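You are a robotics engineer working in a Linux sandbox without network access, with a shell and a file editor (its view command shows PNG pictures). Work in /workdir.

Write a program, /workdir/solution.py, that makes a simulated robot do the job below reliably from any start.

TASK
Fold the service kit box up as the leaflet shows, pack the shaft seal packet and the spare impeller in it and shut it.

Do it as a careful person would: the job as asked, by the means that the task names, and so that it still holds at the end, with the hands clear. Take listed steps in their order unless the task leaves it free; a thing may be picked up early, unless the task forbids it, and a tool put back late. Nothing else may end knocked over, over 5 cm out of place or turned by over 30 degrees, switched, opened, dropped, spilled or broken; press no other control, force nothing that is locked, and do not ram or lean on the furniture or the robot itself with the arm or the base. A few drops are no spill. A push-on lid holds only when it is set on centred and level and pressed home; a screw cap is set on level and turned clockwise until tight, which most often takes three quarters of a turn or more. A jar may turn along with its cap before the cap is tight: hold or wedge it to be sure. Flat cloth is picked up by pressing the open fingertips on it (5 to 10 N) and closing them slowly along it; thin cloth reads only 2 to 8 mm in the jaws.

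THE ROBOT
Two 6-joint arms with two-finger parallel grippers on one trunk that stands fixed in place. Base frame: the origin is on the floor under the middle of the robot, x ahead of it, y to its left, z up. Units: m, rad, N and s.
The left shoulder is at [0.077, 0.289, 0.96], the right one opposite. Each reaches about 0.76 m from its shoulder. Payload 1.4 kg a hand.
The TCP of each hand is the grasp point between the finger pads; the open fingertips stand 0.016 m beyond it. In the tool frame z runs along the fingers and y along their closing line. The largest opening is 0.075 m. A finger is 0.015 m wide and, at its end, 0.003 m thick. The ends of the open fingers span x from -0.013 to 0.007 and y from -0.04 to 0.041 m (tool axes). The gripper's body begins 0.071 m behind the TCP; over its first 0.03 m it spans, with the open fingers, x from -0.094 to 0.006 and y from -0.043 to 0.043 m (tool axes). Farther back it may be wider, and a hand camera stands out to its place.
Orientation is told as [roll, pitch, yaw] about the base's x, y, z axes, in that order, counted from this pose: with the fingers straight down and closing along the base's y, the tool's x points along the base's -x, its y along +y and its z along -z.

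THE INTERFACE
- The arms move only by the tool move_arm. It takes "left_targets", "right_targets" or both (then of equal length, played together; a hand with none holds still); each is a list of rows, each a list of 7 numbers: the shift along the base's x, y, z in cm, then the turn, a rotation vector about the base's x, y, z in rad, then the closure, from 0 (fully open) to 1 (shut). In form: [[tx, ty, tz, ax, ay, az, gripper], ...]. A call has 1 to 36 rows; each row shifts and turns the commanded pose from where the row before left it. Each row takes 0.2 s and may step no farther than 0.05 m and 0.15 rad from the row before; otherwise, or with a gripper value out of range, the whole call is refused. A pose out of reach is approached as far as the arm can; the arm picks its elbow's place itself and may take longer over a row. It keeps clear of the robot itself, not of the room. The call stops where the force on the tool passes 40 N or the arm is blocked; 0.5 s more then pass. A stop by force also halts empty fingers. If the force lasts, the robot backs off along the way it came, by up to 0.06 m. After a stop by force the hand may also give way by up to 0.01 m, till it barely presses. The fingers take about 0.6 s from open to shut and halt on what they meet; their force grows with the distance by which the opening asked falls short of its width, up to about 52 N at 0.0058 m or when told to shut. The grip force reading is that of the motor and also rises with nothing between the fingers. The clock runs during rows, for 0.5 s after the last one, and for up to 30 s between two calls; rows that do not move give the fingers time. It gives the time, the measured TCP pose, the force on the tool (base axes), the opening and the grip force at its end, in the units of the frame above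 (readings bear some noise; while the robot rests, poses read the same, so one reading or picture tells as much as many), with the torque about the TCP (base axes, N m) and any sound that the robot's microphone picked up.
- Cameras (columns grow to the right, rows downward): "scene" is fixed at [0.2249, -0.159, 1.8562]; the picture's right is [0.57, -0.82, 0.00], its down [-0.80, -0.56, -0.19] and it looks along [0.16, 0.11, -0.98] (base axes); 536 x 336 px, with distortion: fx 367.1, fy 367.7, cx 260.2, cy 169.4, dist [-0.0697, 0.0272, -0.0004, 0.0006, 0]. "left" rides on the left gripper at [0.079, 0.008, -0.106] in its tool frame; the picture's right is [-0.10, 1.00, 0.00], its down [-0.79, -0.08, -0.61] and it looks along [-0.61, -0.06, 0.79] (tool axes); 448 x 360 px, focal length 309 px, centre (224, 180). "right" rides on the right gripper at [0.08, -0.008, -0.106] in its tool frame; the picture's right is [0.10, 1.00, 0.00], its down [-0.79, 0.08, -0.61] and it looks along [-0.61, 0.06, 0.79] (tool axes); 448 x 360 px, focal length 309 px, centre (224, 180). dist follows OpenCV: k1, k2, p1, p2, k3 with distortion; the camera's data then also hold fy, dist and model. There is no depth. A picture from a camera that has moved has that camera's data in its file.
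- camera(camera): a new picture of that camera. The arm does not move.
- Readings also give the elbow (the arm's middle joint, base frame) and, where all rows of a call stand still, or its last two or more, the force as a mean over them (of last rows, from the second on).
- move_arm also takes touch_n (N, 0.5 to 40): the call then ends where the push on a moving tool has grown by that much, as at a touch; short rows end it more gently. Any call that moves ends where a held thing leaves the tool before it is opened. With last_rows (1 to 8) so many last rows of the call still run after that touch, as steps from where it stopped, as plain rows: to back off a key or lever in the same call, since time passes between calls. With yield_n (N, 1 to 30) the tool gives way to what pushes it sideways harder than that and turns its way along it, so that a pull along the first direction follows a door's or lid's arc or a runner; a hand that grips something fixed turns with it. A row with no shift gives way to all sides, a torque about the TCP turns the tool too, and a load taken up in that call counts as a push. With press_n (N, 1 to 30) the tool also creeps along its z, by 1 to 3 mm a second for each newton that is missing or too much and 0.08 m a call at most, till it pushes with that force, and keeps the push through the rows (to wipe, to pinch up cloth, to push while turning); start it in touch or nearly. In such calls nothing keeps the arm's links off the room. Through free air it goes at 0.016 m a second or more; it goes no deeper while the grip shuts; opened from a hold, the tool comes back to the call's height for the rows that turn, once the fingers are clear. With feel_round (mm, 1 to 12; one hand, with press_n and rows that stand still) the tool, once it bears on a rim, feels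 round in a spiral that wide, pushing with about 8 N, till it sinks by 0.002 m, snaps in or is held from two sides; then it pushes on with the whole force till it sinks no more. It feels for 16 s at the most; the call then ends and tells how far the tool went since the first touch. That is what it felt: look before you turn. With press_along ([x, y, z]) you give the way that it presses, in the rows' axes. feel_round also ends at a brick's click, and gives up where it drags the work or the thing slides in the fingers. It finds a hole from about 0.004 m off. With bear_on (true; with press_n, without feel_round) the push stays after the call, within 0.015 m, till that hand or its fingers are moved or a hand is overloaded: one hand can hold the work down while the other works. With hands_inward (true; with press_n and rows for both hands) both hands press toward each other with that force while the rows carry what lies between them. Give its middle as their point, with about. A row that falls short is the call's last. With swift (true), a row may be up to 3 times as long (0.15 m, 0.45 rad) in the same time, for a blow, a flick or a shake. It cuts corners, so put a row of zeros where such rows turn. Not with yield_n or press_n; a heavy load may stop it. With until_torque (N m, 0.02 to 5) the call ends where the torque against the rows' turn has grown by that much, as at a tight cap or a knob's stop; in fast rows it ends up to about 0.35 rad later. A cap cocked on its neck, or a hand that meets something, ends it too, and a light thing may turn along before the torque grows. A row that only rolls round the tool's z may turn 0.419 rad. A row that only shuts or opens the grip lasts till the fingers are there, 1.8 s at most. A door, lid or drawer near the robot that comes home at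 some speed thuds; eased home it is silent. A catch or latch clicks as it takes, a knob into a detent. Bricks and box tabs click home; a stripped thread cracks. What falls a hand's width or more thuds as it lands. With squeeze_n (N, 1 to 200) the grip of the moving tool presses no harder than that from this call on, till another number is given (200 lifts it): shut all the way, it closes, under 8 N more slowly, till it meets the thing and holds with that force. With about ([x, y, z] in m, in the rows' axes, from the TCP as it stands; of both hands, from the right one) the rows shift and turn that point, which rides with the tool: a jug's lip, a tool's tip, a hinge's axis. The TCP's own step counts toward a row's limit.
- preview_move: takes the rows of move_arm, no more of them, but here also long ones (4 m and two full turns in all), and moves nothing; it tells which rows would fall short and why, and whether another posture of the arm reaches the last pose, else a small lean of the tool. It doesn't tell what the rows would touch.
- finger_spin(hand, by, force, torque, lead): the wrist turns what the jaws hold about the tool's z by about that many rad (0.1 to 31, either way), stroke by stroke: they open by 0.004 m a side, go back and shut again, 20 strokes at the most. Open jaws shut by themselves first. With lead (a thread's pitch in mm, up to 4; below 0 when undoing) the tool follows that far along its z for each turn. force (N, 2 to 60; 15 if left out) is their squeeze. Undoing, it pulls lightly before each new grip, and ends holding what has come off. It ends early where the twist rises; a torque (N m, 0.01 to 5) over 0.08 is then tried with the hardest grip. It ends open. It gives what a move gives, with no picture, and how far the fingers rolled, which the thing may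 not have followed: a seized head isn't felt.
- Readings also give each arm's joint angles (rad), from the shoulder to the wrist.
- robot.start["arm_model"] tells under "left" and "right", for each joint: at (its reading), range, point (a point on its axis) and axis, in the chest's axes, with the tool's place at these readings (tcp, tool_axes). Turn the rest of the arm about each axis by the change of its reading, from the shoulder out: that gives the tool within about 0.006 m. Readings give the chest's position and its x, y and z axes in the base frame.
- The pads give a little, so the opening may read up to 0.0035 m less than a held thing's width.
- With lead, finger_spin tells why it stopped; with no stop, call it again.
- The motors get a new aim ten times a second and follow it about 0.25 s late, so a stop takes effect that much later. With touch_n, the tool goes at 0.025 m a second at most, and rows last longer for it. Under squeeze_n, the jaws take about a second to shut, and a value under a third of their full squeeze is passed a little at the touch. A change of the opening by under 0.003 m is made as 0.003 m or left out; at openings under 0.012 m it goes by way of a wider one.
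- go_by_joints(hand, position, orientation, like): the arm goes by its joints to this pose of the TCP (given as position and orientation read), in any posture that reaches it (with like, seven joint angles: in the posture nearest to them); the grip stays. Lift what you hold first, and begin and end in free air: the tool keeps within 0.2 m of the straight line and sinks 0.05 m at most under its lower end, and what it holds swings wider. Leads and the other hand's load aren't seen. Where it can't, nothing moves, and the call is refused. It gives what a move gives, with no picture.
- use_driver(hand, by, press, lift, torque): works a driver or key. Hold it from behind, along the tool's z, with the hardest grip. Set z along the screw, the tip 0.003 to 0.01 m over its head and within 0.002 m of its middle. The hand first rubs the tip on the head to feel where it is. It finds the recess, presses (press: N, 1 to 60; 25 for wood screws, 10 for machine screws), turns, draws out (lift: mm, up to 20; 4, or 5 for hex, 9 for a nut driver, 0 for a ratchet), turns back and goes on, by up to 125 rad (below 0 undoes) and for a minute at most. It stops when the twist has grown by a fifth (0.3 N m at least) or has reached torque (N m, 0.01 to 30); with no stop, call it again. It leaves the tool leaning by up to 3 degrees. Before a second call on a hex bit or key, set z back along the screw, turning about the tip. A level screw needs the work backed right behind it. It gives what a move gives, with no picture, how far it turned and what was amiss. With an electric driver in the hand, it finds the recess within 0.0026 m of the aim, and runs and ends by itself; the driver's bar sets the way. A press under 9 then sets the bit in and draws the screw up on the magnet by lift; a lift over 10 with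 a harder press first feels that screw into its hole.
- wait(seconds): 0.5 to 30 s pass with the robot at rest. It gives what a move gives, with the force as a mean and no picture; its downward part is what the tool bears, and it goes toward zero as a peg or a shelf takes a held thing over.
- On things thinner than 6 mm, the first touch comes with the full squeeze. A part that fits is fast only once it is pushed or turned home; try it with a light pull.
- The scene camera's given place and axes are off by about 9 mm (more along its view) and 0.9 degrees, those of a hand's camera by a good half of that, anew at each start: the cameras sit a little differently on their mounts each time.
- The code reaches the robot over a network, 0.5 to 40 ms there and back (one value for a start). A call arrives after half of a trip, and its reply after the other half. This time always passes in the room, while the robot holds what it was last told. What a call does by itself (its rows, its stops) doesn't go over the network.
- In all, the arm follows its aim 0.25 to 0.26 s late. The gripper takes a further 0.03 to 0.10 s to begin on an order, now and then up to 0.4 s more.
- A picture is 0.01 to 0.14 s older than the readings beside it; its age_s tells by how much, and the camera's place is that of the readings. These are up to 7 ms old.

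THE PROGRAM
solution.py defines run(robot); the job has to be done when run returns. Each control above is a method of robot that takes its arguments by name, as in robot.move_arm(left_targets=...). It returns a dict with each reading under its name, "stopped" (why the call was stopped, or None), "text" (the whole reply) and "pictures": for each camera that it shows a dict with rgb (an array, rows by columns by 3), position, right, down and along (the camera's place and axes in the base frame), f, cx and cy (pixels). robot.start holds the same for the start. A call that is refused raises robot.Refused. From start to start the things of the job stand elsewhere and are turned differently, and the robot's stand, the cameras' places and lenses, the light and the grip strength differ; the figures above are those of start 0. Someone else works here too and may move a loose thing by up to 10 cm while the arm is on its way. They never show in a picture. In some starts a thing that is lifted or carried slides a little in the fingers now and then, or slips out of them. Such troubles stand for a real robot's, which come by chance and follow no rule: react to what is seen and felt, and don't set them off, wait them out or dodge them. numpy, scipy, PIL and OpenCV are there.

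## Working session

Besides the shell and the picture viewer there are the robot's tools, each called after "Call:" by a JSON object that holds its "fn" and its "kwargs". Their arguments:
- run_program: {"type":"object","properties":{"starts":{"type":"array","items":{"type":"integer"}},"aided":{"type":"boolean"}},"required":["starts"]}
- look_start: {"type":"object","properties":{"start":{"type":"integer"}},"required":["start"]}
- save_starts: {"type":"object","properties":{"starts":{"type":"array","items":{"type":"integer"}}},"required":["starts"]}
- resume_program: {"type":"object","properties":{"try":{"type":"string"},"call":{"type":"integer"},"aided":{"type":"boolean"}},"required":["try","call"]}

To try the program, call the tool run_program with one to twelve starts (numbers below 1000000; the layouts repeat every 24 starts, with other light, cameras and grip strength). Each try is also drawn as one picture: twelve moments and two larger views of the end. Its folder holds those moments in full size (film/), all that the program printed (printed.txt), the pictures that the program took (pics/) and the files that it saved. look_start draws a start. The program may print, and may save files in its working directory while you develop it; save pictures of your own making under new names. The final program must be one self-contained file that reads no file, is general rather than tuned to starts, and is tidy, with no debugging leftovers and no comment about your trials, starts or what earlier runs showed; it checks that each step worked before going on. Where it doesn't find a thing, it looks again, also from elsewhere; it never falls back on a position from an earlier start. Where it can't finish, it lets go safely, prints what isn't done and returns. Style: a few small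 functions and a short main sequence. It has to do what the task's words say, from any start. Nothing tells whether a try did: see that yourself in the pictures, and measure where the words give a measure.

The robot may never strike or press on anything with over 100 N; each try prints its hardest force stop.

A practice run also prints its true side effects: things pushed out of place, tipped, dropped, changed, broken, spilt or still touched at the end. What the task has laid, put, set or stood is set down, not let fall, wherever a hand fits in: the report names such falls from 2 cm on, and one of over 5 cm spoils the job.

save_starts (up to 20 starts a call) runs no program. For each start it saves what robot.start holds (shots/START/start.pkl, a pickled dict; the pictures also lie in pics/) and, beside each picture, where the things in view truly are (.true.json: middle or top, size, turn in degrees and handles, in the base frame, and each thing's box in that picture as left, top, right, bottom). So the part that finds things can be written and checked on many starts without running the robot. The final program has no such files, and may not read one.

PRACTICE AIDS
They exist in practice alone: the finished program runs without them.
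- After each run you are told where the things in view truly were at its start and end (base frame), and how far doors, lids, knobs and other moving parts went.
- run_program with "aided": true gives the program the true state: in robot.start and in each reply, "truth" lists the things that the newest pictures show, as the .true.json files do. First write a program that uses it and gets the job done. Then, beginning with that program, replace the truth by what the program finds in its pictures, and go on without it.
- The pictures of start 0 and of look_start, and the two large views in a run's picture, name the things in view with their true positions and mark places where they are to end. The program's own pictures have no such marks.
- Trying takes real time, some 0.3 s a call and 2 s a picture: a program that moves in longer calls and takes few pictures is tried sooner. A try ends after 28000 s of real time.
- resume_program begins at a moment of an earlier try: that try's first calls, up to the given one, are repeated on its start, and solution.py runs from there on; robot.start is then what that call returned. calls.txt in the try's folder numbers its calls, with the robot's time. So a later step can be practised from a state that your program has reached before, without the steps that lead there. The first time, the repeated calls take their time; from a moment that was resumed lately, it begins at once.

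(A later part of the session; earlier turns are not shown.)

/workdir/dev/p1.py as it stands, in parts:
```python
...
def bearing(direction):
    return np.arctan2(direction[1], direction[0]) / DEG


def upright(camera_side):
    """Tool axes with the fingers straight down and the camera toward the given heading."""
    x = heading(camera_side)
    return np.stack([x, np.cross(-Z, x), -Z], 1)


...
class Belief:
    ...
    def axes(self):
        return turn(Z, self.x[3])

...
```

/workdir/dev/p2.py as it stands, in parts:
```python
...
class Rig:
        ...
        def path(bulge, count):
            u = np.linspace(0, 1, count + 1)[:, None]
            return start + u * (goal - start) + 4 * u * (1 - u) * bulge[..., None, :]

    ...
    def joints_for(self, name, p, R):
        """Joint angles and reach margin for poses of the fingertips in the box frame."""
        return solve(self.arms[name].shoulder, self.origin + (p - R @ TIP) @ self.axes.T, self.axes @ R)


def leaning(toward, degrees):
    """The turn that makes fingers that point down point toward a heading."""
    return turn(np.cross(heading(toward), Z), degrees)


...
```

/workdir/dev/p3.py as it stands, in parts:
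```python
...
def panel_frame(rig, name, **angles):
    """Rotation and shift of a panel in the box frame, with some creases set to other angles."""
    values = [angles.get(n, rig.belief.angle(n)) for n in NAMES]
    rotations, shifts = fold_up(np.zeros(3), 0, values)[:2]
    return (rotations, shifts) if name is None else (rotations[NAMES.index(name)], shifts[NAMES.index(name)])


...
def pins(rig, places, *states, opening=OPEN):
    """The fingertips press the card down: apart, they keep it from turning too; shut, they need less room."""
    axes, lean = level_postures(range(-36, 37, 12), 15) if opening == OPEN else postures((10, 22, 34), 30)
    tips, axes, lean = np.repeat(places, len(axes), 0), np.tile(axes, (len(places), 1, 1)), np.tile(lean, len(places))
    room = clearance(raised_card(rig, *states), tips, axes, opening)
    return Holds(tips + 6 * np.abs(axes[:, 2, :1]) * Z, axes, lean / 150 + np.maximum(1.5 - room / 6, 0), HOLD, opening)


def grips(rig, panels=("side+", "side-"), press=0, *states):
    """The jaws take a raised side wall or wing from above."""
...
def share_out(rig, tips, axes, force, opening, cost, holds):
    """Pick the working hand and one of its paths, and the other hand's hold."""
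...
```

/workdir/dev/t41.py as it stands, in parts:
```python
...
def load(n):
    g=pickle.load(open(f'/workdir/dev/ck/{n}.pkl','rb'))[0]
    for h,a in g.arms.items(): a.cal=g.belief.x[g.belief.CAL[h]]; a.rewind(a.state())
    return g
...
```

```bash
cd /workdir; sed -n '/^# -* .*arm/,$p' dev/p1.py | head -330
```

```text
# ---------------------------------------------------------------- the arms

LINKS = np.array([[0, 0, 0], [20, 0, 0], [0, 0, 264], [-60, 0, 245], [0, 0, 74], [0, 0, 0]], float)
JOINT_AXES = np.array([Z, Y, Y, Y, X, Z])
WRIST_TO_TCP = vec(44, 0, 166.3)
JOINT_LOW = vec(-2.58, -1.53, 0.3, -1.536, -1.53, -2.059)
JOINT_HIGH = vec(2.58, 2.05, 3.05, 1.536, 1.53, 2.059)
STIFFNESS = 1000 * vec(80, 80, 80, 10, 10, 10)
FRICTION = vec(0.003, 0.013, 0.009, 0.007, 0.0085, 0.007)
DROOP = vec(0, 0.003, -0.007, 0.003, 0, 0)
TIP = vec(0, 0, 16)
OPEN = 75.0


def chain(shoulder, joints):
    """TCP, tool axes, and the axis and a point of every joint, for any number of postures."""
    turns = expm((JOINT_AXES * joints[..., None]).reshape(-1, 3)).reshape(*joints.shape, 3, 3)
    R, p, axes, points = np.broadcast_to(np.eye(3), turns[..., 0, :, :].shape), shoulder, [], []
    for k in range(6):
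        p = p + R @ LINKS[k]
        axes.append(R @ JOINT_AXES[k])
        points.append(p)
        R = R @ turns[..., k, :, :]
    return p + R @ WRIST_TO_TCP, R, np.stack(axes, -2), np.stack(points, -2)


def solve(shoulder, tcp, R):
    """Joint angles for any number of poses, and the margin (rad) that each keeps to the arm's limits."""
    wrist = tcp - R @ WRIST_TO_TCP - shoulder
    swing = np.arctan2(wrist[..., 1], wrist[..., 0])
    c, s = np.cos(swing)[..., None], np.sin(swing)[..., None]
    ahead, aside = c * R[..., 0, :] + s * R[..., 1, :], c * R[..., 1, :] - s * R[..., 0, :]
    pitch = np.arctan2(ahead[..., 2], R[..., 2, 2]) % (2 * np.pi)
    out = np.hypot(wrist[..., 0], wrist[..., 1]) - LINKS[1, 0] - LINKS[4, 2] * np.sin(pitch)
    up = wrist[..., 2] - LINKS[4, 2] * np.cos(pitch)
    upper, fore = LINKS[2, 2], np.linalg.norm(LINKS[3])
    stretch = (out ** 2 + up ** 2 - upper ** 2 - fore ** 2) / (2 * upper * fore)
    bend = np.arccos(np.clip(stretch, -1, 1))
    lift = np.arctan2(out, up) - np.arctan2(fore * np.sin(bend), upper + fore * np.cos(bend))
    elbow = bend - np.arctan2(LINKS[3, 0], LINKS[3, 2])
    joints = np.stack([swing, lift, elbow, pitch - lift - elbow, -np.arcsin(np.clip(aside[..., 2], -1, 1)),
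                       np.arctan2(aside[..., 0], aside[..., 1])], -1)
    margin = np.minimum(joints - JOINT_LOW, JOINT_HIGH - joints).min(-1)
    return joints, np.minimum(margin, 2 * (0.98 - stretch))


# balls that cover an open hand, from its TCP: fingers, body, camera; the last five radii are for wrist and arm
BALLS = np.array([[0, 38, 6], [0, -38, 6], [-31, 35, -51], [-31, -35, -51], [-52, 0, -82], [-40, 0, -142],
                  [88, 0, -122], [25, 0, -118]], float)
RADII = vec(10, 10, 37, 37, 55, 38, 22, 18, 44, 54, 48, 98, 48)


def other(name):
    return HANDS[name == "left"]


def balls_of(shoulder, joints, opening):
    tcp, R, axes, points = chain(shoulder, joints)
    hand = tcp[..., None, :] + (opening / OPEN * Y + X + Z) * BALLS @ R.swapaxes(-1, -2)
    root, elbow, knuckle, wrist = (points[..., k, :] for k in range(1, 5))
    arm = [0.16 * knuckle + 0.84 * wrist - 70 * axes[..., 4, :], knuckle, 0.43 * elbow + 0.57 * knuckle,
           elbow + 0.31 * np.cross(knuckle - elbow, axes[..., 2, :]), (root + elbow) / 2]
    return np.concatenate([hand, np.stack(arm, -2)], -2)


def gravity_load(shoulder, joints):
    """The weight's torque on each joint, scaled to about one."""
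    tcp, R, axes, points = chain(shoulder, joints)
    masses = ((1.0, points[1:3].mean(0), 2), (1.0, points[2:4].mean(0), 3), (0.85, points[4], 4),
              (0.7, tcp + R @ vec(-40, 0, -110), 6))
    torque = sum((np.arange(6) < n) * np.sum(np.cross(at - points, -9.81 * kg * Z) * axes, 1) for kg, at, n in masses)
    return torque / vec(1000, 6000, 3000, 1000, 1000, 1000)


class Arm:
    """One arm: its readings, its calibration, and the rows that bring a point of the hand to a goal."""

    # joint offsets, sag of four joints, camera shift and camera turn
    SPREAD = np.r_[[1.3 * DEG] * 3, [2 * DEG] * 3, [0.5 * DEG] * 4, [5.0] * 3, [0.5 * DEG] * 3]
    USUAL = np.r_[[0] * 6, vec(0.5, 0.2, 1.0, 1.0) * DEG, [0] * 6]

    def __init__(self, name, start, calibration):
        self.name, self.cal = name, calibration
        self.shoulder = 1000 * np.array(start["chest position"]) + vec(60, 300 if name == "left" else -300, 0)
        self.read(start)
        tcp, R = chain(self.shoulder, self.joints)[:2]
        view = View(start["pictures"][name])
        self.mount = (view.position - tcp) @ R, R.T @ view.axes
        self.point, self.width = TIP, self.opening
        self.fingers = None
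        self.rest()

    def read(self, reply):
        R = Rotation.from_euler("xyz", reply[self.name + "_orientation"]).as_matrix() @ upright(180)
        self.joints = solve(self.shoulder, 1000 * np.array(reply[self.name + "_position"]), R)[0]
        self.opening = 1000 * reply[self.name + "_gripper_width"]

    def rest(self):
        """Take the measured posture as the commanded one."""
        self.aim, self.sent = self.joints, self.joints
        self.sliding, self.force = np.zeros(6), np.zeros(3)
        self.rows, self.done = [], self.state()

    def state(self):
        return self.aim, self.sent, self.sliding, self.force, self.width

    def rewind(self, state):
        """Forget the queued rows and go on from an earlier command."""
        self.aim, self.sent, self.sliding, self.force, self.width = self.done = state
        self.rows = []

    def queue(self, step, count):
        """Add rows that share a step of the commanded pose, each with the command that it leads to."""
        closure = float(np.clip(1 - self.width / OPEN, 0, 1))
        self.rows += [([*map(float, step / count), closure], self.state()) for _ in range(count)]

    def slack(self, joints):
        return self.cal[:6] + np.r_[0, self.cal[6:10], 0] * gravity_load(self.shoulder, joints)

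    def pose(self, joints=None):
        """Where the chosen point of the hand truly is, and the tool axes."""
        joints = self.joints if joints is None else joints
        tcp, R = chain(self.shoulder, joints + self.slack(joints))[:2]
        return tcp + R @ self.point, R

    def camera(self):
        """Place and axes of the hand camera, and how both change with the calibration."""
        tcp, R, axes, points = chain(self.shoulder, self.joints + self.slack(self.joints))
        position = tcp + R @ (self.mount[0] + self.cal[10:13])
        twists = np.c_[np.cross(axes, position - points), axes]
        sag = (twists * gravity_load(self.shoulder, self.joints)[:, None])[1:5]
        change = np.r_[twists, sag, np.kron(np.eye(2), R.T)]
        return position, R @ expm(self.cal[13:16]) @ self.mount[1], change.T

    def push(self):
        """The force that the hand exerts, from how far the joints are held back."""
        tcp, R, axes, points = chain(self.shoulder, self.joints)
        lever = np.cross(axes, tcp + R @ self.point - points) / (STIFFNESS * FRICTION)[:, None]
        lag = (self.sent - self.joints - DROOP) / FRICTION - 0.7 * self.sliding
        return np.linalg.lstsq(lever, lag, rcond=None)[0]

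    def balls(self):
        """The balls that cover the arm, as it stands and as it is commanded."""
        return balls_of(self.shoulder, np.array([self.joints, self.sent]), self.opening)

    def give(self, direction):
        """How far the hand is held back for each newton that it exerts in a direction."""
        tcp, R, axes, points = chain(self.shoulder, self.aim)
        lever = np.cross(axes, tcp + R @ self.point - points)
        return np.linalg.norm(lever.T @ (lever @ direction / STIFFNESS))

    def reach(self, p, R, force, width):
        """Queue rows toward a true pose, led by what friction and the wanted force will hold the joints back."""
        joints, margin = solve(self.shoulder, p - R @ self.point, R)
        if margin < -0.25:
            raise Stuck(f"a pose is out of the {self.name} arm's reach")
        _, _, axes, points = chain(self.shoulder, joints)
        aim = joints - self.slack(joints)
        self.sliding = np.clip(self.sliding + (aim - self.aim) / 0.004, -1, 1)
        lead = np.cross(axes, p - points) @ force / STIFFNESS + FRICTION * self.sliding + DROOP
        sent = np.clip(aim + lead, JOINT_LOW + 0.01, JOINT_HIGH - 0.01)
        (p0, R0), (p1, R1) = chain(self.shoulder, self.sent)[:2], chain(self.shoulder, sent)[:2]
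        self.aim, self.sent, self.force, self.width = aim, sent, force, width
        step = np.r_[(p1 - p0) / 10, logm(R1 @ R0.T)]
        self.queue(step, int(max(np.linalg.norm(step[:3]) / 4.9, np.linalg.norm(step[3:]) / 0.148)) + 1)


def finger_hull(side, opening):
    """Corners of one finger in the tool frame."""
    corners = [(6, 0, 16), (-6, 0, 16), (6, 3, 16), (-6, 3, 16), (7, 0, -65), (7, 32, -42), (7, 32, -65),
               (-70, 0, -42), (-70, 32, -42)]
    return np.array(corners, float) * [1, side, 1] + side * opening / 2 * Y


def hand_hulls(arm):
    """Convex pieces that cover the hand and the forearm, in the base frame."""
    tcp, R, _, points = chain(arm.shoulder, arm.joints + arm.slack(arm.joints))
    cube = np.array([[x, y, z] for x in (-1, 1) for y in (-1, 1) for z in (-1, 1)], float)
    hulls = [tcp + finger_hull(side, arm.opening) @ R.T for side in (1, -1)]
    hulls.append(tcp + (vec(-44, 0, -115) + cube * [52, 58, 55]) @ R.T)
    hulls.append(tcp + (vec(50, 0, -125) + cube * [60, 25, 25]) @ R.T)
    return hulls + [np.r_[a + 40 * cube, b + 40 * cube] for a, b in zip(points[1:4], points[2:5])]


def covered(view, hulls, margin):
    """The pixels that convex pieces hide, widened by a margin."""
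    mask = np.zeros(view.rgb.shape[:2], np.uint8)
    for hull in hulls:
        hull = np.concatenate([hull, (hull[:, None] + hull[None]).reshape(-1, 3) / 2])
        hull = hull[(hull - view.position) @ view.axes[:, 2] > 15]
        if len(hull):
            cv2.fillConvexPoly(mask, cv2.convexHull((16 * view.project(hull)).astype(np.int32)), 1, shift=4)
    return cv2.dilate(mask, cv2.getStructuringElement(cv2.MORPH_ELLIPSE, (2 * margin + 1,) * 2)) > 0


# ---------------------------------------------------------------- what is known of the box and the arms

class Belief:
    """A Kalman estimate of the box's place, its crease angles and both arms' calibration, fed by pictures."""

    PLACE, ANGLES = slice(0, 4), slice(4, 4 + len(NAMES))
    CAL = {"left": slice(ANGLES.stop, ANGLES.stop + 16), "right": slice(ANGLES.stop + 16, ANGLES.stop + 32)}

    def __init__(self, start):
        self.x = np.r_[0, 0, TABLE, 0, np.zeros(len(NAMES)), Arm.USUAL, Arm.USUAL]
        self.cov = np.diag(np.r_[15, 15, 3, 3, np.full(len(NAMES), 0.05), Arm.SPREAD, Arm.SPREAD] ** 2)
        self.arms = {name: Arm(name, start, self.x[self.CAL[name]]) for name in HANDS}

    @property
    def origin(self):
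        return self.x[:3].copy()

    @property
    def axes(self):
        return turn(Z, self.x[3])

    @property
    def pose(self):
        return self.x[[0, 1, 3]]

    @property
    def angles(self):
        return self.x[self.ANGLES]

    def place_box(self, place, yaw):
        """Adopt a rough place."""
        self.x[:2], self.x[3] = place[:2], yaw
        self.loosen(6, 2)

    def angle(self, name):
        return self.x[self.ANGLES][NAMES.index(name)]

    def expect(self, name, angle, spread):
        """Replace what is known of a crease."""
        i = self.ANGLES.start + NAMES.index(name)
        self.x[i], self.cov[i], self.cov[:, i] = angle, 0, 0
        self.cov[i, i] = spread ** 2

    def loosen(self, shift, twist):
        """Allow for the box having slid."""
        self.cov[self.PLACE, self.PLACE] += np.diag(vec(shift, shift, 0, twist) ** 2)

    def folded(self):
        return fold_up(self.origin, self.x[3], self.x[self.ANGLES])

    def outline(self):
        return box_outline(self.origin, self.x[3], self.angles)

    def hand_view(self, name, picture, jitter=np.zeros(6)):
        position, axes, _ = self.arms[name].camera()
        return View(picture, position + jitter[:3], expm(jitter[3:]) @ axes)

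    def motion_in(self, view, name, points):
        """How the pixels of fixed points move with the state and with the camera's own jitter."""
        pixel = np.stack([view.project(points + 0.01 * e) - view.project(points) for e in np.eye(3)], -1) / 0.01
        jitter = -np.concatenate([pixel, np.cross((points - view.position)[:, None], pixel)], -1)
        state = np.zeros((len(points), 2, len(self.x)))
        state[..., self.CAL[name]] = jitter @ self.arms[name].camera()[2]
        return pixel, np.concatenate([state, jitter], -1)

    def see_fingertips(self, name, pictures):
        """Fix the camera's mount by the tips of the open fingers, which stay dark in every picture."""
        arm = self.arms[name]
        brightest = np.max([gaussian_filter(p["rgb"].mean(2), 0.6) for p in pictures], 0)
        tips = np.array([[5.5, side * 39.5, 16] for side in (1, -1)])

        def pixels(cal):
            return View(pictures[0], arm.mount[0] + cal[10:13], expm(cal[13:16]) @ arm.mount[1]).project(tips).ravel()

        found = []
        for u, v in pixels(np.zeros(16)).reshape(2, 2).astype(int):
            patch = brightest[v - 55:v + 75, u - 55:u + 55]
            level = (np.percentile(patch, 3) + np.percentile(patch[:15], 50)) / 2
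            labels = cv2.connectedComponents((patch < level).astype(np.uint8))[1]
            finger = np.isin(labels, labels[-1][labels[-1] > 0])
            top = np.flatnonzero(finger.sum(1) >= 2)
            if not len(top) or top[0] < 3:
                return False
            rows = slice(top[0] - 1, top[0] + 3)
            column = np.nonzero(finger[rows])[1].mean()
            profile = sample(patch, np.c_[np.full(50, column), top[0] - 3 + np.arange(50) / 10])
            found += [u - 55 + column, v - 55 + top[0] - 3 + np.argmax(profile < level) / 10]
        H = np.zeros((4, len(self.x)))
        H[:, self.CAL[name]] = np.stack([pixels(arm.cal + 1e-4 * e) - pixels(arm.cal) for e in np.eye(16)], 1) / 1e-4
        gain = self.cov @ H.T @ np.linalg.inv(H @ self.cov @ H.T + 0.5 ** 2 * np.eye(4))
        self.x += gain @ (found - pixels(arm.cal))
        self.cov -= gain @ H @ self.cov
        return True

    def visible_edges(self, view, hidden):
        """Points of the box's silhouette that this camera sees, with their pixels, image normals and panels."""
        R = np.tile(self.folded()[0][EDGE_PANEL], (2, 1, 1))
        along, face = np.einsum("nij,nj->ni", R, np.r_[EDGE_ALONG, -EDGE_ALONG]), R[:, :, 2]
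        points = np.tile(self.outline(), (2, 1))
        outward = np.cross(along, points - view.position)
        points += CARD / 2 * np.sign(np.sum(outward * face, 1, keepdims=True)) * face
        uv = view.project(points)
        normal = unit((view.project(points + 0.1 * along) - uv)[:, ::-1] * [1, -1] + 1e-9)
        box = covered(view, box_hulls(self.origin, self.x[3], self.angles), 0).astype(np.float32)
        seen = ((points - view.position) @ view.axes[:, 2] > 40) & (sample(hidden, uv, 1) < 0.5)
        seen &= sample(box, uv + 2.2 * normal) + sample(box, uv + 8 * normal) < 0.3
        return points[seen], uv[seen], normal[seen], np.tile(EDGE_PANEL, 2)[seen]

    def see_box(self, name, picture):
        """Fit the box's outline to a hand camera's picture. Returns the share of the outline that agrees."""
        n = len(self.x)
        drift = np.zeros(n)
        drift[self.CAL[name]][:6] = 0.04 * DEG
        drift[self.ANGLES] = 2.0 * (np.abs(self.angles) > 10) * (np.diag(self.cov)[self.ANGLES] < 9)
        prior = np.r_[self.x, np.zeros(6)]
        information = np.linalg.inv(np.pad(self.cov + np.diag(drift ** 2), (0, 6))
                                    + np.diag(np.r_[np.zeros(n), [0.6] * 3, [0.12 * DEG] * 3] ** 2))
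        state, cov = prior.copy(), np.linalg.inv(information)
        view = self.hand_view(name, picture)
        own = self.arms[name]
        other = self.arms[HANDS[name == "left"]]
        hidden = covered(view, hand_hulls(own)[:3], 8) | covered(view, hand_hulls(other), 8)
        hidden = hidden.astype(np.float32)
        brown = np.minimum(tones(view)[0], 0.55)
        for shrink in (1, 0.8, 0.6, 0.4, 0.25, 0.15, 0.08, 0.04, 0.02):
            view = self.hand_view(name, picture, state[n:])
            points, uv, normal, panel = self.visible_edges(view, hidden)
            if len(points) < 10:
                break
            pixel, H = self.motion_in(view, name, points)
            _, _, creases, axes = self.folded()
            H[..., :3] = pixel
            H[..., 3] = np.einsum("nij,nj->ni", pixel, np.cross(Z, points - self.origin)) * DEG
            swing = np.cross(axes, points[:, None] - creases) * MOVES[panel][..., None] * DEG
            H[..., self.ANGLES][..., 1:] = np.einsum("nij,nkj->nik", pixel, swing[:, 1:])
```

```bash
cd /workdir; cat > dev/t51.py <<'E'
import sys; sys.path.insert(0,'/workdir/dev')
from p6 import *
import pickle
np.set_printoptions(precision=2,suppress=True,linewidth=200)
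g=pickle.load(open('/workdir/dev/ck/'+sys.argv[1]+'.pkl','rb'))[0]
for h,a in g.arms.items(): a.cal=g.belief.x[g.belief.CAL[h]]
m=n=1; panel='back ear+'; wall='side+'
for side in (0,180):
  for lean in (-12,0,6,12,18):
    out=[]
    for angle in (-26,60,148):
        R,t=panel_frame(g,panel,**{panel:angle,wall:88}); toward=bearing(n*R[:,1])
        p=R@vec(m*126,n*(EAR+37),1.5)+t; A=leaning(toward,lean)@upright(toward+side)
        j,mg=g.joints_for('left',p,A); out.append((j,round(float(mg),2)))
    print(side,lean,*out)
print(PANELS[panel],EAR)
E
python dev/t51.py 121_start46_roll; ls runs/121_start46/pics | wc -l; ls runs/121_start46/pics | awk -F_ '$1>=335 && $1<=356'
```

```text
0 -12 (array([-0.28,  0.67,  1.64,  0.76,  0.2 ,  1.27]), 0.77) (array([-0.37,  0.57,  1.81,  0.56, -0.07, -0.32]), 0.98) (array([-0.42,  0.78,  1.46,  0.98, -0.2 , -1.91]), 0.14)
0 0 (array([-0.36,  0.74,  1.54,  0.86, -0.  ,  1.19]), 0.68) (array([-0.34,  0.75,  1.51,  0.87, -0.  , -0.29]), 0.66) (array([-0.33,  0.73,  1.57,  0.85, -0.  , -1.82]), 0.24)
0 6 (array([-0.4 ,  0.79,  1.48,  0.91, -0.1 ,  1.14]), 0.62) (array([-0.33,  0.86,  1.35,  1.03,  0.03, -0.28]), 0.5) (array([-0.29,  0.72,  1.61,  0.79,  0.1 , -1.78]), 0.28)
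0 12 (array([-0.44,  0.85,  1.41,  0.98, -0.19,  1.1 ]), 0.56) (array([-0.32,  0.98,  1.16,  1.2 ,  0.06, -0.27]), 0.33) (array([-0.25,  0.72,  1.64,  0.75,  0.21, -1.74]), 0.32)
0 18 (array([-0.48,  0.91,  1.33,  1.05, -0.27,  1.05]), 0.49) (array([-0.31,  1.11,  0.95,  1.39,  0.08, -0.25]), 0.15) (array([-0.2 ,  0.73,  1.67,  0.71,  0.31, -1.7 ]), 0.36)
180 -12 (array([-0.07,  0.67,  1.74,  0.72,  0.21, -1.66]), 0.4) (array([-0.46,  0.38,  2.22,  0.35, -0.08,  2.74]), -0.68) (array([-0.6 ,  0.96,  1.2 ,  1.09, -0.18,  1.05]), 0.45)
180 0 (array([-0.16,  0.66,  1.69,  0.79, -0.  , -1.75]), 0.31) (array([-0.42,  0.48,  1.98,  0.68, -0.  ,  2.77]), -0.71) (array([-0.52,  0.83,  1.37,  0.94, -0.  ,  1.13]), 0.6)
180 6 (array([-0.21,  0.67,  1.65,  0.84, -0.1 , -1.8 ]), 0.26) (array([-0.4 ,  0.56,  1.84,  0.84,  0.04,  2.79]), -0.73) (array([-0.48,  0.79,  1.44,  0.87,  0.1 ,  1.17]), 0.66)
180 12 (array([-0.25,  0.69,  1.61,  0.9 , -0.2 , -1.85]), 0.21) (array([-0.38,  0.64,  1.7 ,  1.  ,  0.07,  2.82]), -0.76) (array([-0.44,  0.75,  1.5 ,  0.81,  0.2 ,  1.2 ]), 0.72)
180 18 (array([-0.3 ,  0.73,  1.55,  0.96, -0.3 , -1.91]), 0.15) (array([-0.37,  0.73,  1.55,  1.16,  0.1 ,  2.84]), -0.78) (array([-0.4 ,  0.72,  1.56,  0.76,  0.3 ,  1.24]), 0.77)
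('side+', (0, 73.2), array([1., 0., 0.]), [(90, 73.2), (138, 73.2), (138, 112), (128, 132), (90, 132)]) 73.2
260
337_scene.json
337_scene.png
339_right.json
339_right.png
342_left.json
342_left.png
345_right.json
345_right.png
```

```bash
cd /workdir; cat > dev/t52.py <<'E'
import sys; sys.path.insert(0,'/workdir/dev')
from p6 import *
import pickle,p3
np.set_printoptions(precision=1,suppress=True,linewidth=200)
m=n=1; panel='back ear+'; wall='side+'
for ck in sys.argv[1:]:
  g=pickle.load(open('/workdir/dev/ck/'+ck+'.pkl','rb'))[0]
  for h,a in g.arms.items(): a.cal=g.belief.x[g.belief.CAL[h]]
  def route(side, lean, early, count=5):
        stations = []
        for k, angle in enumerate(np.linspace(g.belief.angle(panel) + early, 148, count)):
            R, t = panel_frame(g, panel, **{panel: angle, wall: min(g.belief.angle(wall), 88)})
            toward = bearing(n * R[:, 1])
            stations.append(Station(R @ vec(m * 126, n * (EAR + 37), CARD / 2) + t,
                                    leaning(toward, lean) @ upright(toward + side), 0 if k else 60, TIP, None, 0 * Z))
        return stations
  def above(station):
        return station._replace(place=station.place * [1, 1, 0] + max(80, station.place[2] + 40) * Z, opening=OPEN, force=0 * Z)
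  print(ck,g.belief.pose)
  for hn,holds in (('grips',grips(g)),('pins',pins(g, np.r_[BASE_PLACES[::2], LID_PLACES], {panel: 141})),('shut',pins(g, np.r_[BASE_PLACES[::2], LID_PLACES], {panel: 141},opening=SHUT))):
   for lean in (0,6,12):
    choices=list(product((0,),(lean,),(8,22)))
    routes = [[above(r[0]), *r, above(r[-2])] for r in (route(*choice) for choice in choices)]
    tips = np.array([[s.place + s.axes @ (TIP - s.point) for s in r] for r in routes]); axes = np.array([[s.axes for s in r] for r in routes])
    sc,name,i,j,parts=share_out(g,tips,axes,np.array([s.force for s in routes[0]]),np.array([s.opening for s in routes[0]]),0,holds)
    print('  ',hn,lean,name,np.array(parts),holds.tips[j],holds.axes[j,:,2]*10,holds.axes[j,:,0]*10)
E
python dev/t52.py 121_start46_roll 121_start35_roll 121_start30_roll
```

```text
121_start46_roll [410.   50.9  27.2]
   grips 0 left [ 0.8 -0.2 22.8] [-86.5 -28.8  26.5] [ 0.   6.4 -7.7] [-0.  -7.7 -6.4]
   grips 6 left [ 0.8  0.6 17.9] [-86.5  -9.6  26.5] [ 0.   6.4 -7.7] [-0.  -7.7 -6.4]
   grips 12 left [ 0.8  0.8 24.1] [-86.5 -28.8  26.5] [ 0.   5.  -8.7] [-0.  -8.7 -5. ]
   pins 0 left [ 0.8  0.4 30.1] [-60.  220.    6.5] [ 4.2  4.2 -8.1] [-5.7 -5.7 -5.9]
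   pins 6 left [ 0.8  0.9 23.4] [-60.  205.    5.4] [ 2.   3.5 -9.1] [-4.6 -7.9 -4.1]
   pins 12 left [ 0.8  0.9 29.9] [-60.  205.    5.4] [ 2.   3.5 -9.1] [-4.6 -7.9 -4.1]
   shut 0 left [ 0.8  0.9 26.6] [-40.  165.    4.1] [ 3.7  0.  -9.3] [-4.6 -8.7 -1.9]
   shut 6 left [ 0.8  0.8 38. ] [-60.  165.    4.9] [ 3.2  1.9 -9.3] [-4.5 -8.3 -3.2]
   shut 12 left [ 0.8  0.8 32.8] [-20.  165.    4.1] [ 3.2  1.9 -9.3] [ 0.3 -9.8 -1.9]
121_start35_roll [356.3 -23.   28.5]
   grips 0 left [-0.2 -0.2 27.5] [-86.5 -28.8  26.5] [ 0.   6.4 -7.7] [-0.  -7.7 -6.4]
   grips 6 left [ 0.   0.6 21. ] [-86.5  -9.6  26.5] [ 0.   6.4 -7.7] [-0.  -7.7 -6.4]
   grips 12 left [ 0.3  0.7 27.1] [-86.5 -28.8  26.5] [ 0.   5.  -8.7] [-0.  -8.7 -5. ]
   pins 0 right [-0.2  0.1 30.7] [-20.  235.    6.5] [-5.1 -2.9 -8.1] [-7.  -4.   5.9]
   pins 6 left [ 0.  -1.2 30.1] [-60.  185.    5.4] [ 3.5  2.  -9.1] [-7.9 -4.6 -4.1]
   pins 12 left [ 0.3 -0.6 21.5] [-20.  220.    5.4] [ 2.9  2.9 -9.1] [-6.5 -6.5 -4.1]
   shut 0 right [-0.2  0.5 28.9] [-20.  235.    6.4] [-4.8 -2.8 -8.3] [-7.2 -4.1  5.6]
   shut 6 left [ 0.   0.4 21.4] [ 60.  205.    4.7] [ 5.6  0.  -8.3] [-4.1 -8.7 -2.8]
   shut 12 left [ 0.3  0.3 18.2] [  0.  185.    4.9] [ 3.2  1.9 -9.3] [-4.5 -8.3 -3.2]
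121_start30_roll [413.7  55.5  26.2]
   grips 0 left [ 0.8 -0.1 22.2] [-86.5 -28.8  26.5] [ 0.   6.4 -7.7] [-0.  -7.7 -6.4]
   grips 6 left [ 0.8  0.6 17.6] [-86.5  -9.6  26.5] [ 0.   6.4 -7.7] [-0.  -7.7 -6.4]
   grips 12 left [ 0.8  0.6 30.6] [-86.5  -9.6  26.5] [ 0.   6.4 -7.7] [-0.  -7.7 -6.4]
   pins 0 left [ 0.8  0.7 24.9] [-60.  235.    5.4] [ 2.   3.5 -9.1] [-4.6 -7.9 -4.1]
   pins 6 left [ 0.8  0.6 40.1] [-60.  205.    6.5] [ 4.2  4.2 -8.1] [-5.7 -5.7 -5.9]
   pins 12 left [ 0.8  0.8 33.6] [-60.  185.    5.4] [ 2.9  2.9 -9.1] [-6.5 -6.5 -4.1]
   shut 0 left [ 0.8  0.8 32.5] [-60.  185.    4.9] [ 3.2  1.9 -9.3] [-4.5 -8.3 -3.2]
   shut 6 left [ 0.8  0.8 38.8] [-60.  165.    4.9] [ 3.2  1.9 -9.3] [-4.5 -8.3 -3.2]
   shut 12 left [ 0.8  0.8 31.3] [-40.  165.    4.9] [ 3.2  1.9 -9.3] [-4.5 -8.3 -3.2]
```

```bash
cd /workdir; awk '/== ep/{f=1} f' runs/121_start27/log.txt | head -130 | cut -c1-190
```

```text
204 == ep box[382  -1 742] 13 t0 be+=-33 s+=89 be-=-21 fe-=88 s-=89 fe+=88 | est[373.2 -10.1 743.   11.9] s-=89 s+=91 fe-=90 fe+=94 be-=-24 be+=-35
bring front [373.2 -10.1  11.9] [411.5  60.6  26.9]
see packet scene [ 568.  -223.3] 12 0.96
see impeller scene [ 636.3 -129.3] 0 0.98
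slide left 1.46 [-86.5  -9.6  26.5] [52.1 61.2  0. ] 15
look left 0.88
210 nipped l:-87,-6,23 P-0,0,2 w2.4 g25
211 hold l:-87,-6,23 P-0,0,2 w2.4 g25
212 slid l:-28,32,27 P-0,-0,1 w2.4 g25 box[419  68 744] 27 t1
look 0.86
right [ 1.2  0.7 40.6] (-12, 0, 6, -28) hold [ 0.  55.   6.5] [-0.  -5.9 -8.1] [ 0.   8.1 -5.9]
look left 0.82
219 hold l:-6,61,2 P0,-0,-17 w75.1 g0 box[419  69 741] 28 t0
look right 0.92
222 at edge r:-12,-183,-2 P0,6,-5 w75.1 g1
223 lifted 70 -25 r:-16,-112,64 P0,0,1 w74.8 g0 tp=4 in=-2
224 at edge r:-14,-182,-2 P0,5,-5 w75.1 g0
225 lifted 85 -13 r:-13,-130,65 P-0,4,-2 w75.1 g0 fr=12 tp=62 in=14
226 dwelt r:-14,-128,65 P-0,3,-2 w75.1 g1 tp=66 in=12
227 released r:-12,-196,3 P0,-0,-2 w74.8 g0 fr=-0 tp=33 in=-0
228 swept [ -12.  -169.3   14.9] [0. 0. 0.] r:-17,-171,12 P1,0,-0 w75.1 g0 fr=2
229 swept [ -12.  -163.1   32.4] [ 0.  -0.2 -0.3] r:-15,-154,32 P1,2,-0 w75.1 g0 fr=6 tp=48 in=5
230 swept [ -12.  -153.7   48.7] [ 0.  -0.3 -0.5] r:-15,-144,44 P0,1,1 w75.1 g0 fr=12 tp=52
231 swept [ -12.  -141.5   64.2] [ 0.  -0.3 -0.5] r:-15,-135,58 P0,1,2 w75.1 g0 fr=17 tp=56 in=7
232 swept [ -12.  -126.8   75.9] [ 0.3 -0.5  0.1] r:-15,-125,70 P0,2,2 w75.1 g0 fr=26
233 swept [ -12.  -109.9   82.3] [ 0.4 -0.3  0.4] r:-14,-111,80 P0,2,2 w62.6 g1 fr=34 tp=58
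234 swept [-12.  -91.3  85.5] [ 0.4 -0.5  0.1] r:-12,-90,88 P1,2,0 w51.3 g1 fr=46 tp=61 in=8
235 swept [-12.  -75.2  86.1] [ 0.4 -0.6 -0.2] r:-12,-74,88 P1,2,-1 w35.9 g1 fr=56 tp=63
236 swept [-12.  -75.2  86.1] [ 0.4 -0.6 -0.5] r:-12,-74,89 P1,2,-1 w35.9 g0
237 swept [-12.  -75.2  86.1] [ 0.5 -0.7 -0.8] r:-12,-74,89 P1,2,-1 w35.9 g1
238 held r:-12,-74,89 P1,2,-1 w35.9 g0
measure front 35.0 0.97 35
243 == front box[419  69 741] 27 t0 be+=-33 s+=89 be-=-21 fe-=88 s-=88 fe+=87 fr=28 tp=34 in=1 | est[413.3  59.3 743.7  26.4] s-=88 s+=90 fe-=92 fe+=93 be-=-24 be+=-35 fr=35 tp=24
right [ 1.4  0.7 32.6] (0, 0, 6, 20) hold [-25.   55.    4.2] [-1.  -1.8 -9.8] [-4.9 -8.5  2.1]
look left 0.91
246 hold l:-28,59,2 P-0,0,-17 w74.8 g0
look right 0.75
249 swept [   0.  -187.9   25.7] [0. 0. 0.] r:2,-187,24 P1,0,-1 w57.0 g0
250 swept [   0.  -172.6   46.1] [ 0.3 -0.1  0.3] r:-4,-172,44 P1,0,-0 w57.0 g0
251 swept [   0.  -156.    61.6] [ 0.5 -0.4  0.2] r:-2,-152,62 P1,-0,1 w57.0 g0
252 swept [   0.  -137.    72.6] [ 0.4 -0.8  0.1] r:1,-133,74 P1,0,0 w56.7 g0 fr=36 tp=38
253 swept [   0.  -115.7   81.2] [ 0.3 -0.8  0.2] r:2,-115,80 P1,1,-1 w56.7 g0 fr=44 tp=45 in=3
254 swept [  0.  -93.1  85.9] [ 0.1 -1.   0.2] r:2,-91,86 P1,1,0 w56.7 g0 fr=57 tp=50 in=5
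255 swept [  0.  -71.   86.8] [-0.1 -1.3  0.2] r:2,-68,87 P0,1,0 w56.7 g0 fr=71 tp=52
256 swept [  0.  -59.8  83. ] [-0.2 -1.8  0.2] r:1,-55,83 P-0,1,-0 w56.7 g0 fe+=89 fr=78 tp=55 in=6
257 swept [  0.  -52.3  76.8] [-0.4 -2.2  0.2] r:1,-48,77 P0,1,-3 w57.0 g0 fr=81 tp=60 in=7
258 swept [  0.  -47.1  69.2] [-0.4 -2.6  1.2] r:1,-43,61 P-1,0,-3 w57.0 g0 tp=81 in=10
259 swept [  0.  -44.3  61.1] [-0.4 -2.3  1.9] r:1,-43,52 P-0,-0,-3 w57.0 g0 s-=90 fr=78 tp=93
260 swept [  0.  -43.7  52.6] [-0.5 -2.1  2. ] r:1,-43,51 P0,0,-7 w57.0 g1 tp=92 in=14
261 swept [  0.  -42.2  49.2] [-0.6 -2.1  1.9] r:1,-43,50 P0,1,-9 w54.3 g1 in=15
262 swept [  0.  -41.3  44.7] [-0.7 -1.8  1.2] r:1,-44,50 P1,1,-9 w51.3 g0
263 swept [  0.  -41.8  38.8] [-0.8 -1.7 -0. ] r:1,-43,49 P1,1,-10 w42.4 g0 tp=88 in=20
264 swept [  0.  -42.7  32.2] [-0.9 -1.4 -1.6] r:1,-46,45 P1,-0,-12 w40.5 g5 fr=80 tp=80 in=36
265 swept [  0.  -43.5  25.6] [-0.8 -1.  -2.7] r:1,-45,39 P1,0,-14 w39.4 g0 fr=82 tp=65 in=62
   ! 266 ['stopped in row 2 (right hand): the force on the tool passed its limit at 40 N (the readings are from after the stop); the commanded pose is now the measured one']
266 SETBACK a move was cut short: stopped in row 2 (right hand): the force on the tool passed its limit at 40 N (the readings are from after the stop); the commanded pose is now the measured
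again [417.1  48.9 740. ] 29.85061135610649 0.88
peer right 0.99 [180.   0.]
measure front 55.0 0.83 51
right [ 1.4  0.8 21.9] (0, 0, 6, 20) hold [ 0.  45.   6.5] [-0.  -5.9 -8.1] [ 0.   8.1 -5.9]
look left 0.76
277 hold l:-5,50,2 P0,0,-16 w75.1 g0 box[417  57 741] 29 t0 fe-=88 fe+=88 fl=1 fr=50 tp=54 in=30
look right 0.79
280 swept [   0.  -187.9   25.7] [0. 0. 0.] r:5,-189,30 P-0,0,-1 w57.0 g0
281 swept [   0.  -172.6   46.1] [ 0.3 -0.1  0.2] r:-3,-171,45 P-0,0,0 w57.0 g0
282 swept [   0.  -156.    61.6] [ 0.4 -0.5  0.2] r:-2,-152,61 P-0,-0,1 w57.0 g0
283 swept [   0.  -137.    72.6] [ 0.3 -1.   0.3] r:1,-131,72 P-0,0,1 w57.0 g0
284 swept [   0.  -115.7   81.2] [ 0.2 -1.6  0.2] r:2,-109,82 P-0,-0,0 w57.0 g0
285 swept [  0.  -93.1  85.9] [ 0.  -2.1  0.2] r:1,-88,86 P0,0,-0 w57.0 g0
286 swept [  0.  -71.   86.8] [ 0.1 -2.6  0.3] r:-1,-66,86 P-0,-0,0 w57.0 g0
287 swept [  0.  -59.8  83. ] [ 0.2 -3.   0.5] r:-1,-55,82 P0,0,-1 w57.0 g0
288 swept [  0.  -52.3  76.8] [ 0.2 -2.8  1.2] r:-0,-54,71 P0,1,-1 w57.0 g1 fr=48
289 swept [  0.  -47.1  69.2] [ 0.2 -1.8  2.4] r:-0,-58,60 P0,2,-2 w57.0 g0 fr=36 tp=73 in=33
290 swept [  0.  -44.3  61.1] [ 0.2 -0.4  3. ] r:-0,-59,52 P0,3,-2 w57.0 g1 fr=28 tp=84 in=36
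291 swept [  0.  -43.7  52.6] [0.1 0.9 2.9] r:0,-60,46 P1,4,-4 w57.0 g2 fr=25
292 swept [  0.  -42.2  49.2] [0.1 1.7 2.5] r:-0,-60,42 P0,5,-3 w54.5 g2 tp=90 in=38
293 swept [  0.  -41.3  44.7] [0.  2.3 2. ] r:1,-63,38 P1,7,-4 w49.4 g3 fe-=90
294 swept [  0.  -41.8  38.8] [-0.   2.7  1.4] r:1,-68,36 P0,7,-5 w43.5 g3 fe-=91 fe+=90 fr=28 in=36
295 swept [  0.  -42.7  32.2] [-0.   2.9  0.7] r:0,-70,33 P1,7,-7 w40.2 g4
296 swept [  0.  -43.5  25.6] [-0.   3.   0.1] r:1,-72,30 P1,7,-8 w40.2 g3 fe-=89 fe+=87 fr=27 tp=91
297 swept [  0.  -45.   19.3] [-0.   3.  -0.3] r:0,-76,25 P1,8,-9 w38.1 g4 s+=91 fe-=87 fe+=86 fr=22 tp=93
298 swept [  0.  -46.8  14.6] [-0.  3.  0.] r:-0,-80,12 P0,8,-5 w35.6 g3 fe+=88 fr=5 tp=107 in=39
299 swept [  0.  -46.8  14.6] [0.1 3.  0.2] r:-1,-67,12 P0,6,-4 w35.4 g2 fe-=92 fe+=92 fr=2 tp=116 in=48
300 swept [  0.  -46.8  14.6] [0.3 2.8 1. ] r:-3,-47,8 P0,3,-2 w35.4 g1 fe-=100 fe+=100 fr=6 tp=127 in=53
301 held r:-3,-44,8 P0,3,-3 w35.1 g1
302 pinched r:-5,-36,3 P-0,1,0 w0.0 g0 s+=88 fe-=108 s-=84 fe+=110 fr=14 tp=121
304 eased r:-3,-55,21 P0,0,0 w0.0 g41 fe-=88 fe+=88 fr=18 tp=72 in=30
305 slid r:-10,-56,1 P0,0,-11 w0.0 g41
307 eased r:-4,-55,17 P-0,0,1 w0.0 g41
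309 eased r:-1,-54,19 P-0,0,-0 w0.0 g41
310 slid r:-11,-55,-0 P0,0,-11 w0.0 g41
312 eased r:-2,-54,22 P-0,0,0 w0.0 g40
314 eased r:-3,-54,21 P0,0,0 w0.0 g41
315 slid r:-11,-55,1 P1,0,-11 w0.0 g41
317 eased r:-3,-54,16 P-0,0,2 w0.0 g40
319 eased r:-4,-54,20 P0,0,-0 w0.0 g41
320 slid r:-11,-55,0 P1,0,-11 w0.0 g41
322 eased r:-1,-54,23 P0,0,-1 w0.0 g41
324 eased r:-3,-54,21 P0,0,-0 w0.0 g41
325 slid r:-12,-55,-0 P0,0,-11 w0.0 g40
327 eased r:1,-54,24 P-0,0,-1 w0.0 g41
329 eased r:-0,-54,23 P-0,0,-0 w0.0 g41
330 slid r:-11,-56,0 P0,0,-11 w0.0 g41
332 eased r:-2,-54,20 P-0,0,-0 w0.0 g41
334 topped r:-28,-58,2 P-0,-0,1 w1.1 g0 fe-=86
334 SETBACK the tabs did not click l:-3,47,2 P0,-0,-18 w75.1 g0
again [416.7  42.7 740. ] 27.93500604912672 0.94
peer right 0.74 [195.  24.]
measure front 20.0 0.94 19
right [ 1.3  0.9 40.5] (12, 0, 12, -28) hold [ 0.  55.   6.5] [-0.  -5.9 -8.1] [ 0.   8.1 -5.9]
look left 0.47
look left 0.45
peer left 0.71 [30 12]
look left 0.72
348 hold l:-6,61,2 P0,0,-17 w75.1 g0
look right 0.0
look right 0.0
peer right 0.68 [240  24]
look right 0.97
356 released r:15,-202,9 P1,0,-3 w74.8 g0 fr=1 tp=88 in=32
357 swept [  12.  -169.3   15.5] [0. 0. 0.] r:14,-190,20 P-0,3,0 w74.5 g0 fe-=89 fe+=89 fr=13 tp=106 in=36
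358 swept [  12.  -163.1   33. ] [0.  0.  0.1] r:15,-170,35 P-0,2,0 w74.5 g0 fe-=98 fe+=99 fr=24 tp=99
359 swept [  12.  -153.7   49.3] [ 0.  -0.4 -0.5] r:13,-142,49 P-0,1,1 w74.8 g0 fe-=89 fe+=88 fr=27 tp=72 in=31
360 swept [  12.  -141.5   64.8] [ 0.  -1.1 -1.1] r:12,-128,64 P-0,0,1 w74.8 g0
361 swept [  12.  -126.8   76.5] [ 0.1 -1.8 -0.8] r:11,-119,75 P-0,0,1 w74.8 g0
362 swept [  12.  -109.9   83. ] [ 0.2 -1.9 -0.5] r:11,-108,80 P-1,0,2 w62.6 g0
363 swept [ 12.  -91.3  86.1] [-0.  -2.2 -0.5] r:14,-88,86 P-1,-0,1 w49.7 g0
364 swept [ 12.  -75.2  86.7] [ 0.1 -2.4 -0. ] r:10,-73,83 P-1,-0,1 w35.6 g0
365 swept [ 12.  -75.2  86.7] [ 0.4 -2.4  0.4] r:10,-74,83 P-0,-1,2 w35.6 g0
366 swept [ 12.  -75.2  86.7] [ 0.4 -2.5  0.8] r:12,-74,84 P-0,-1,2 w35.6 g0
```

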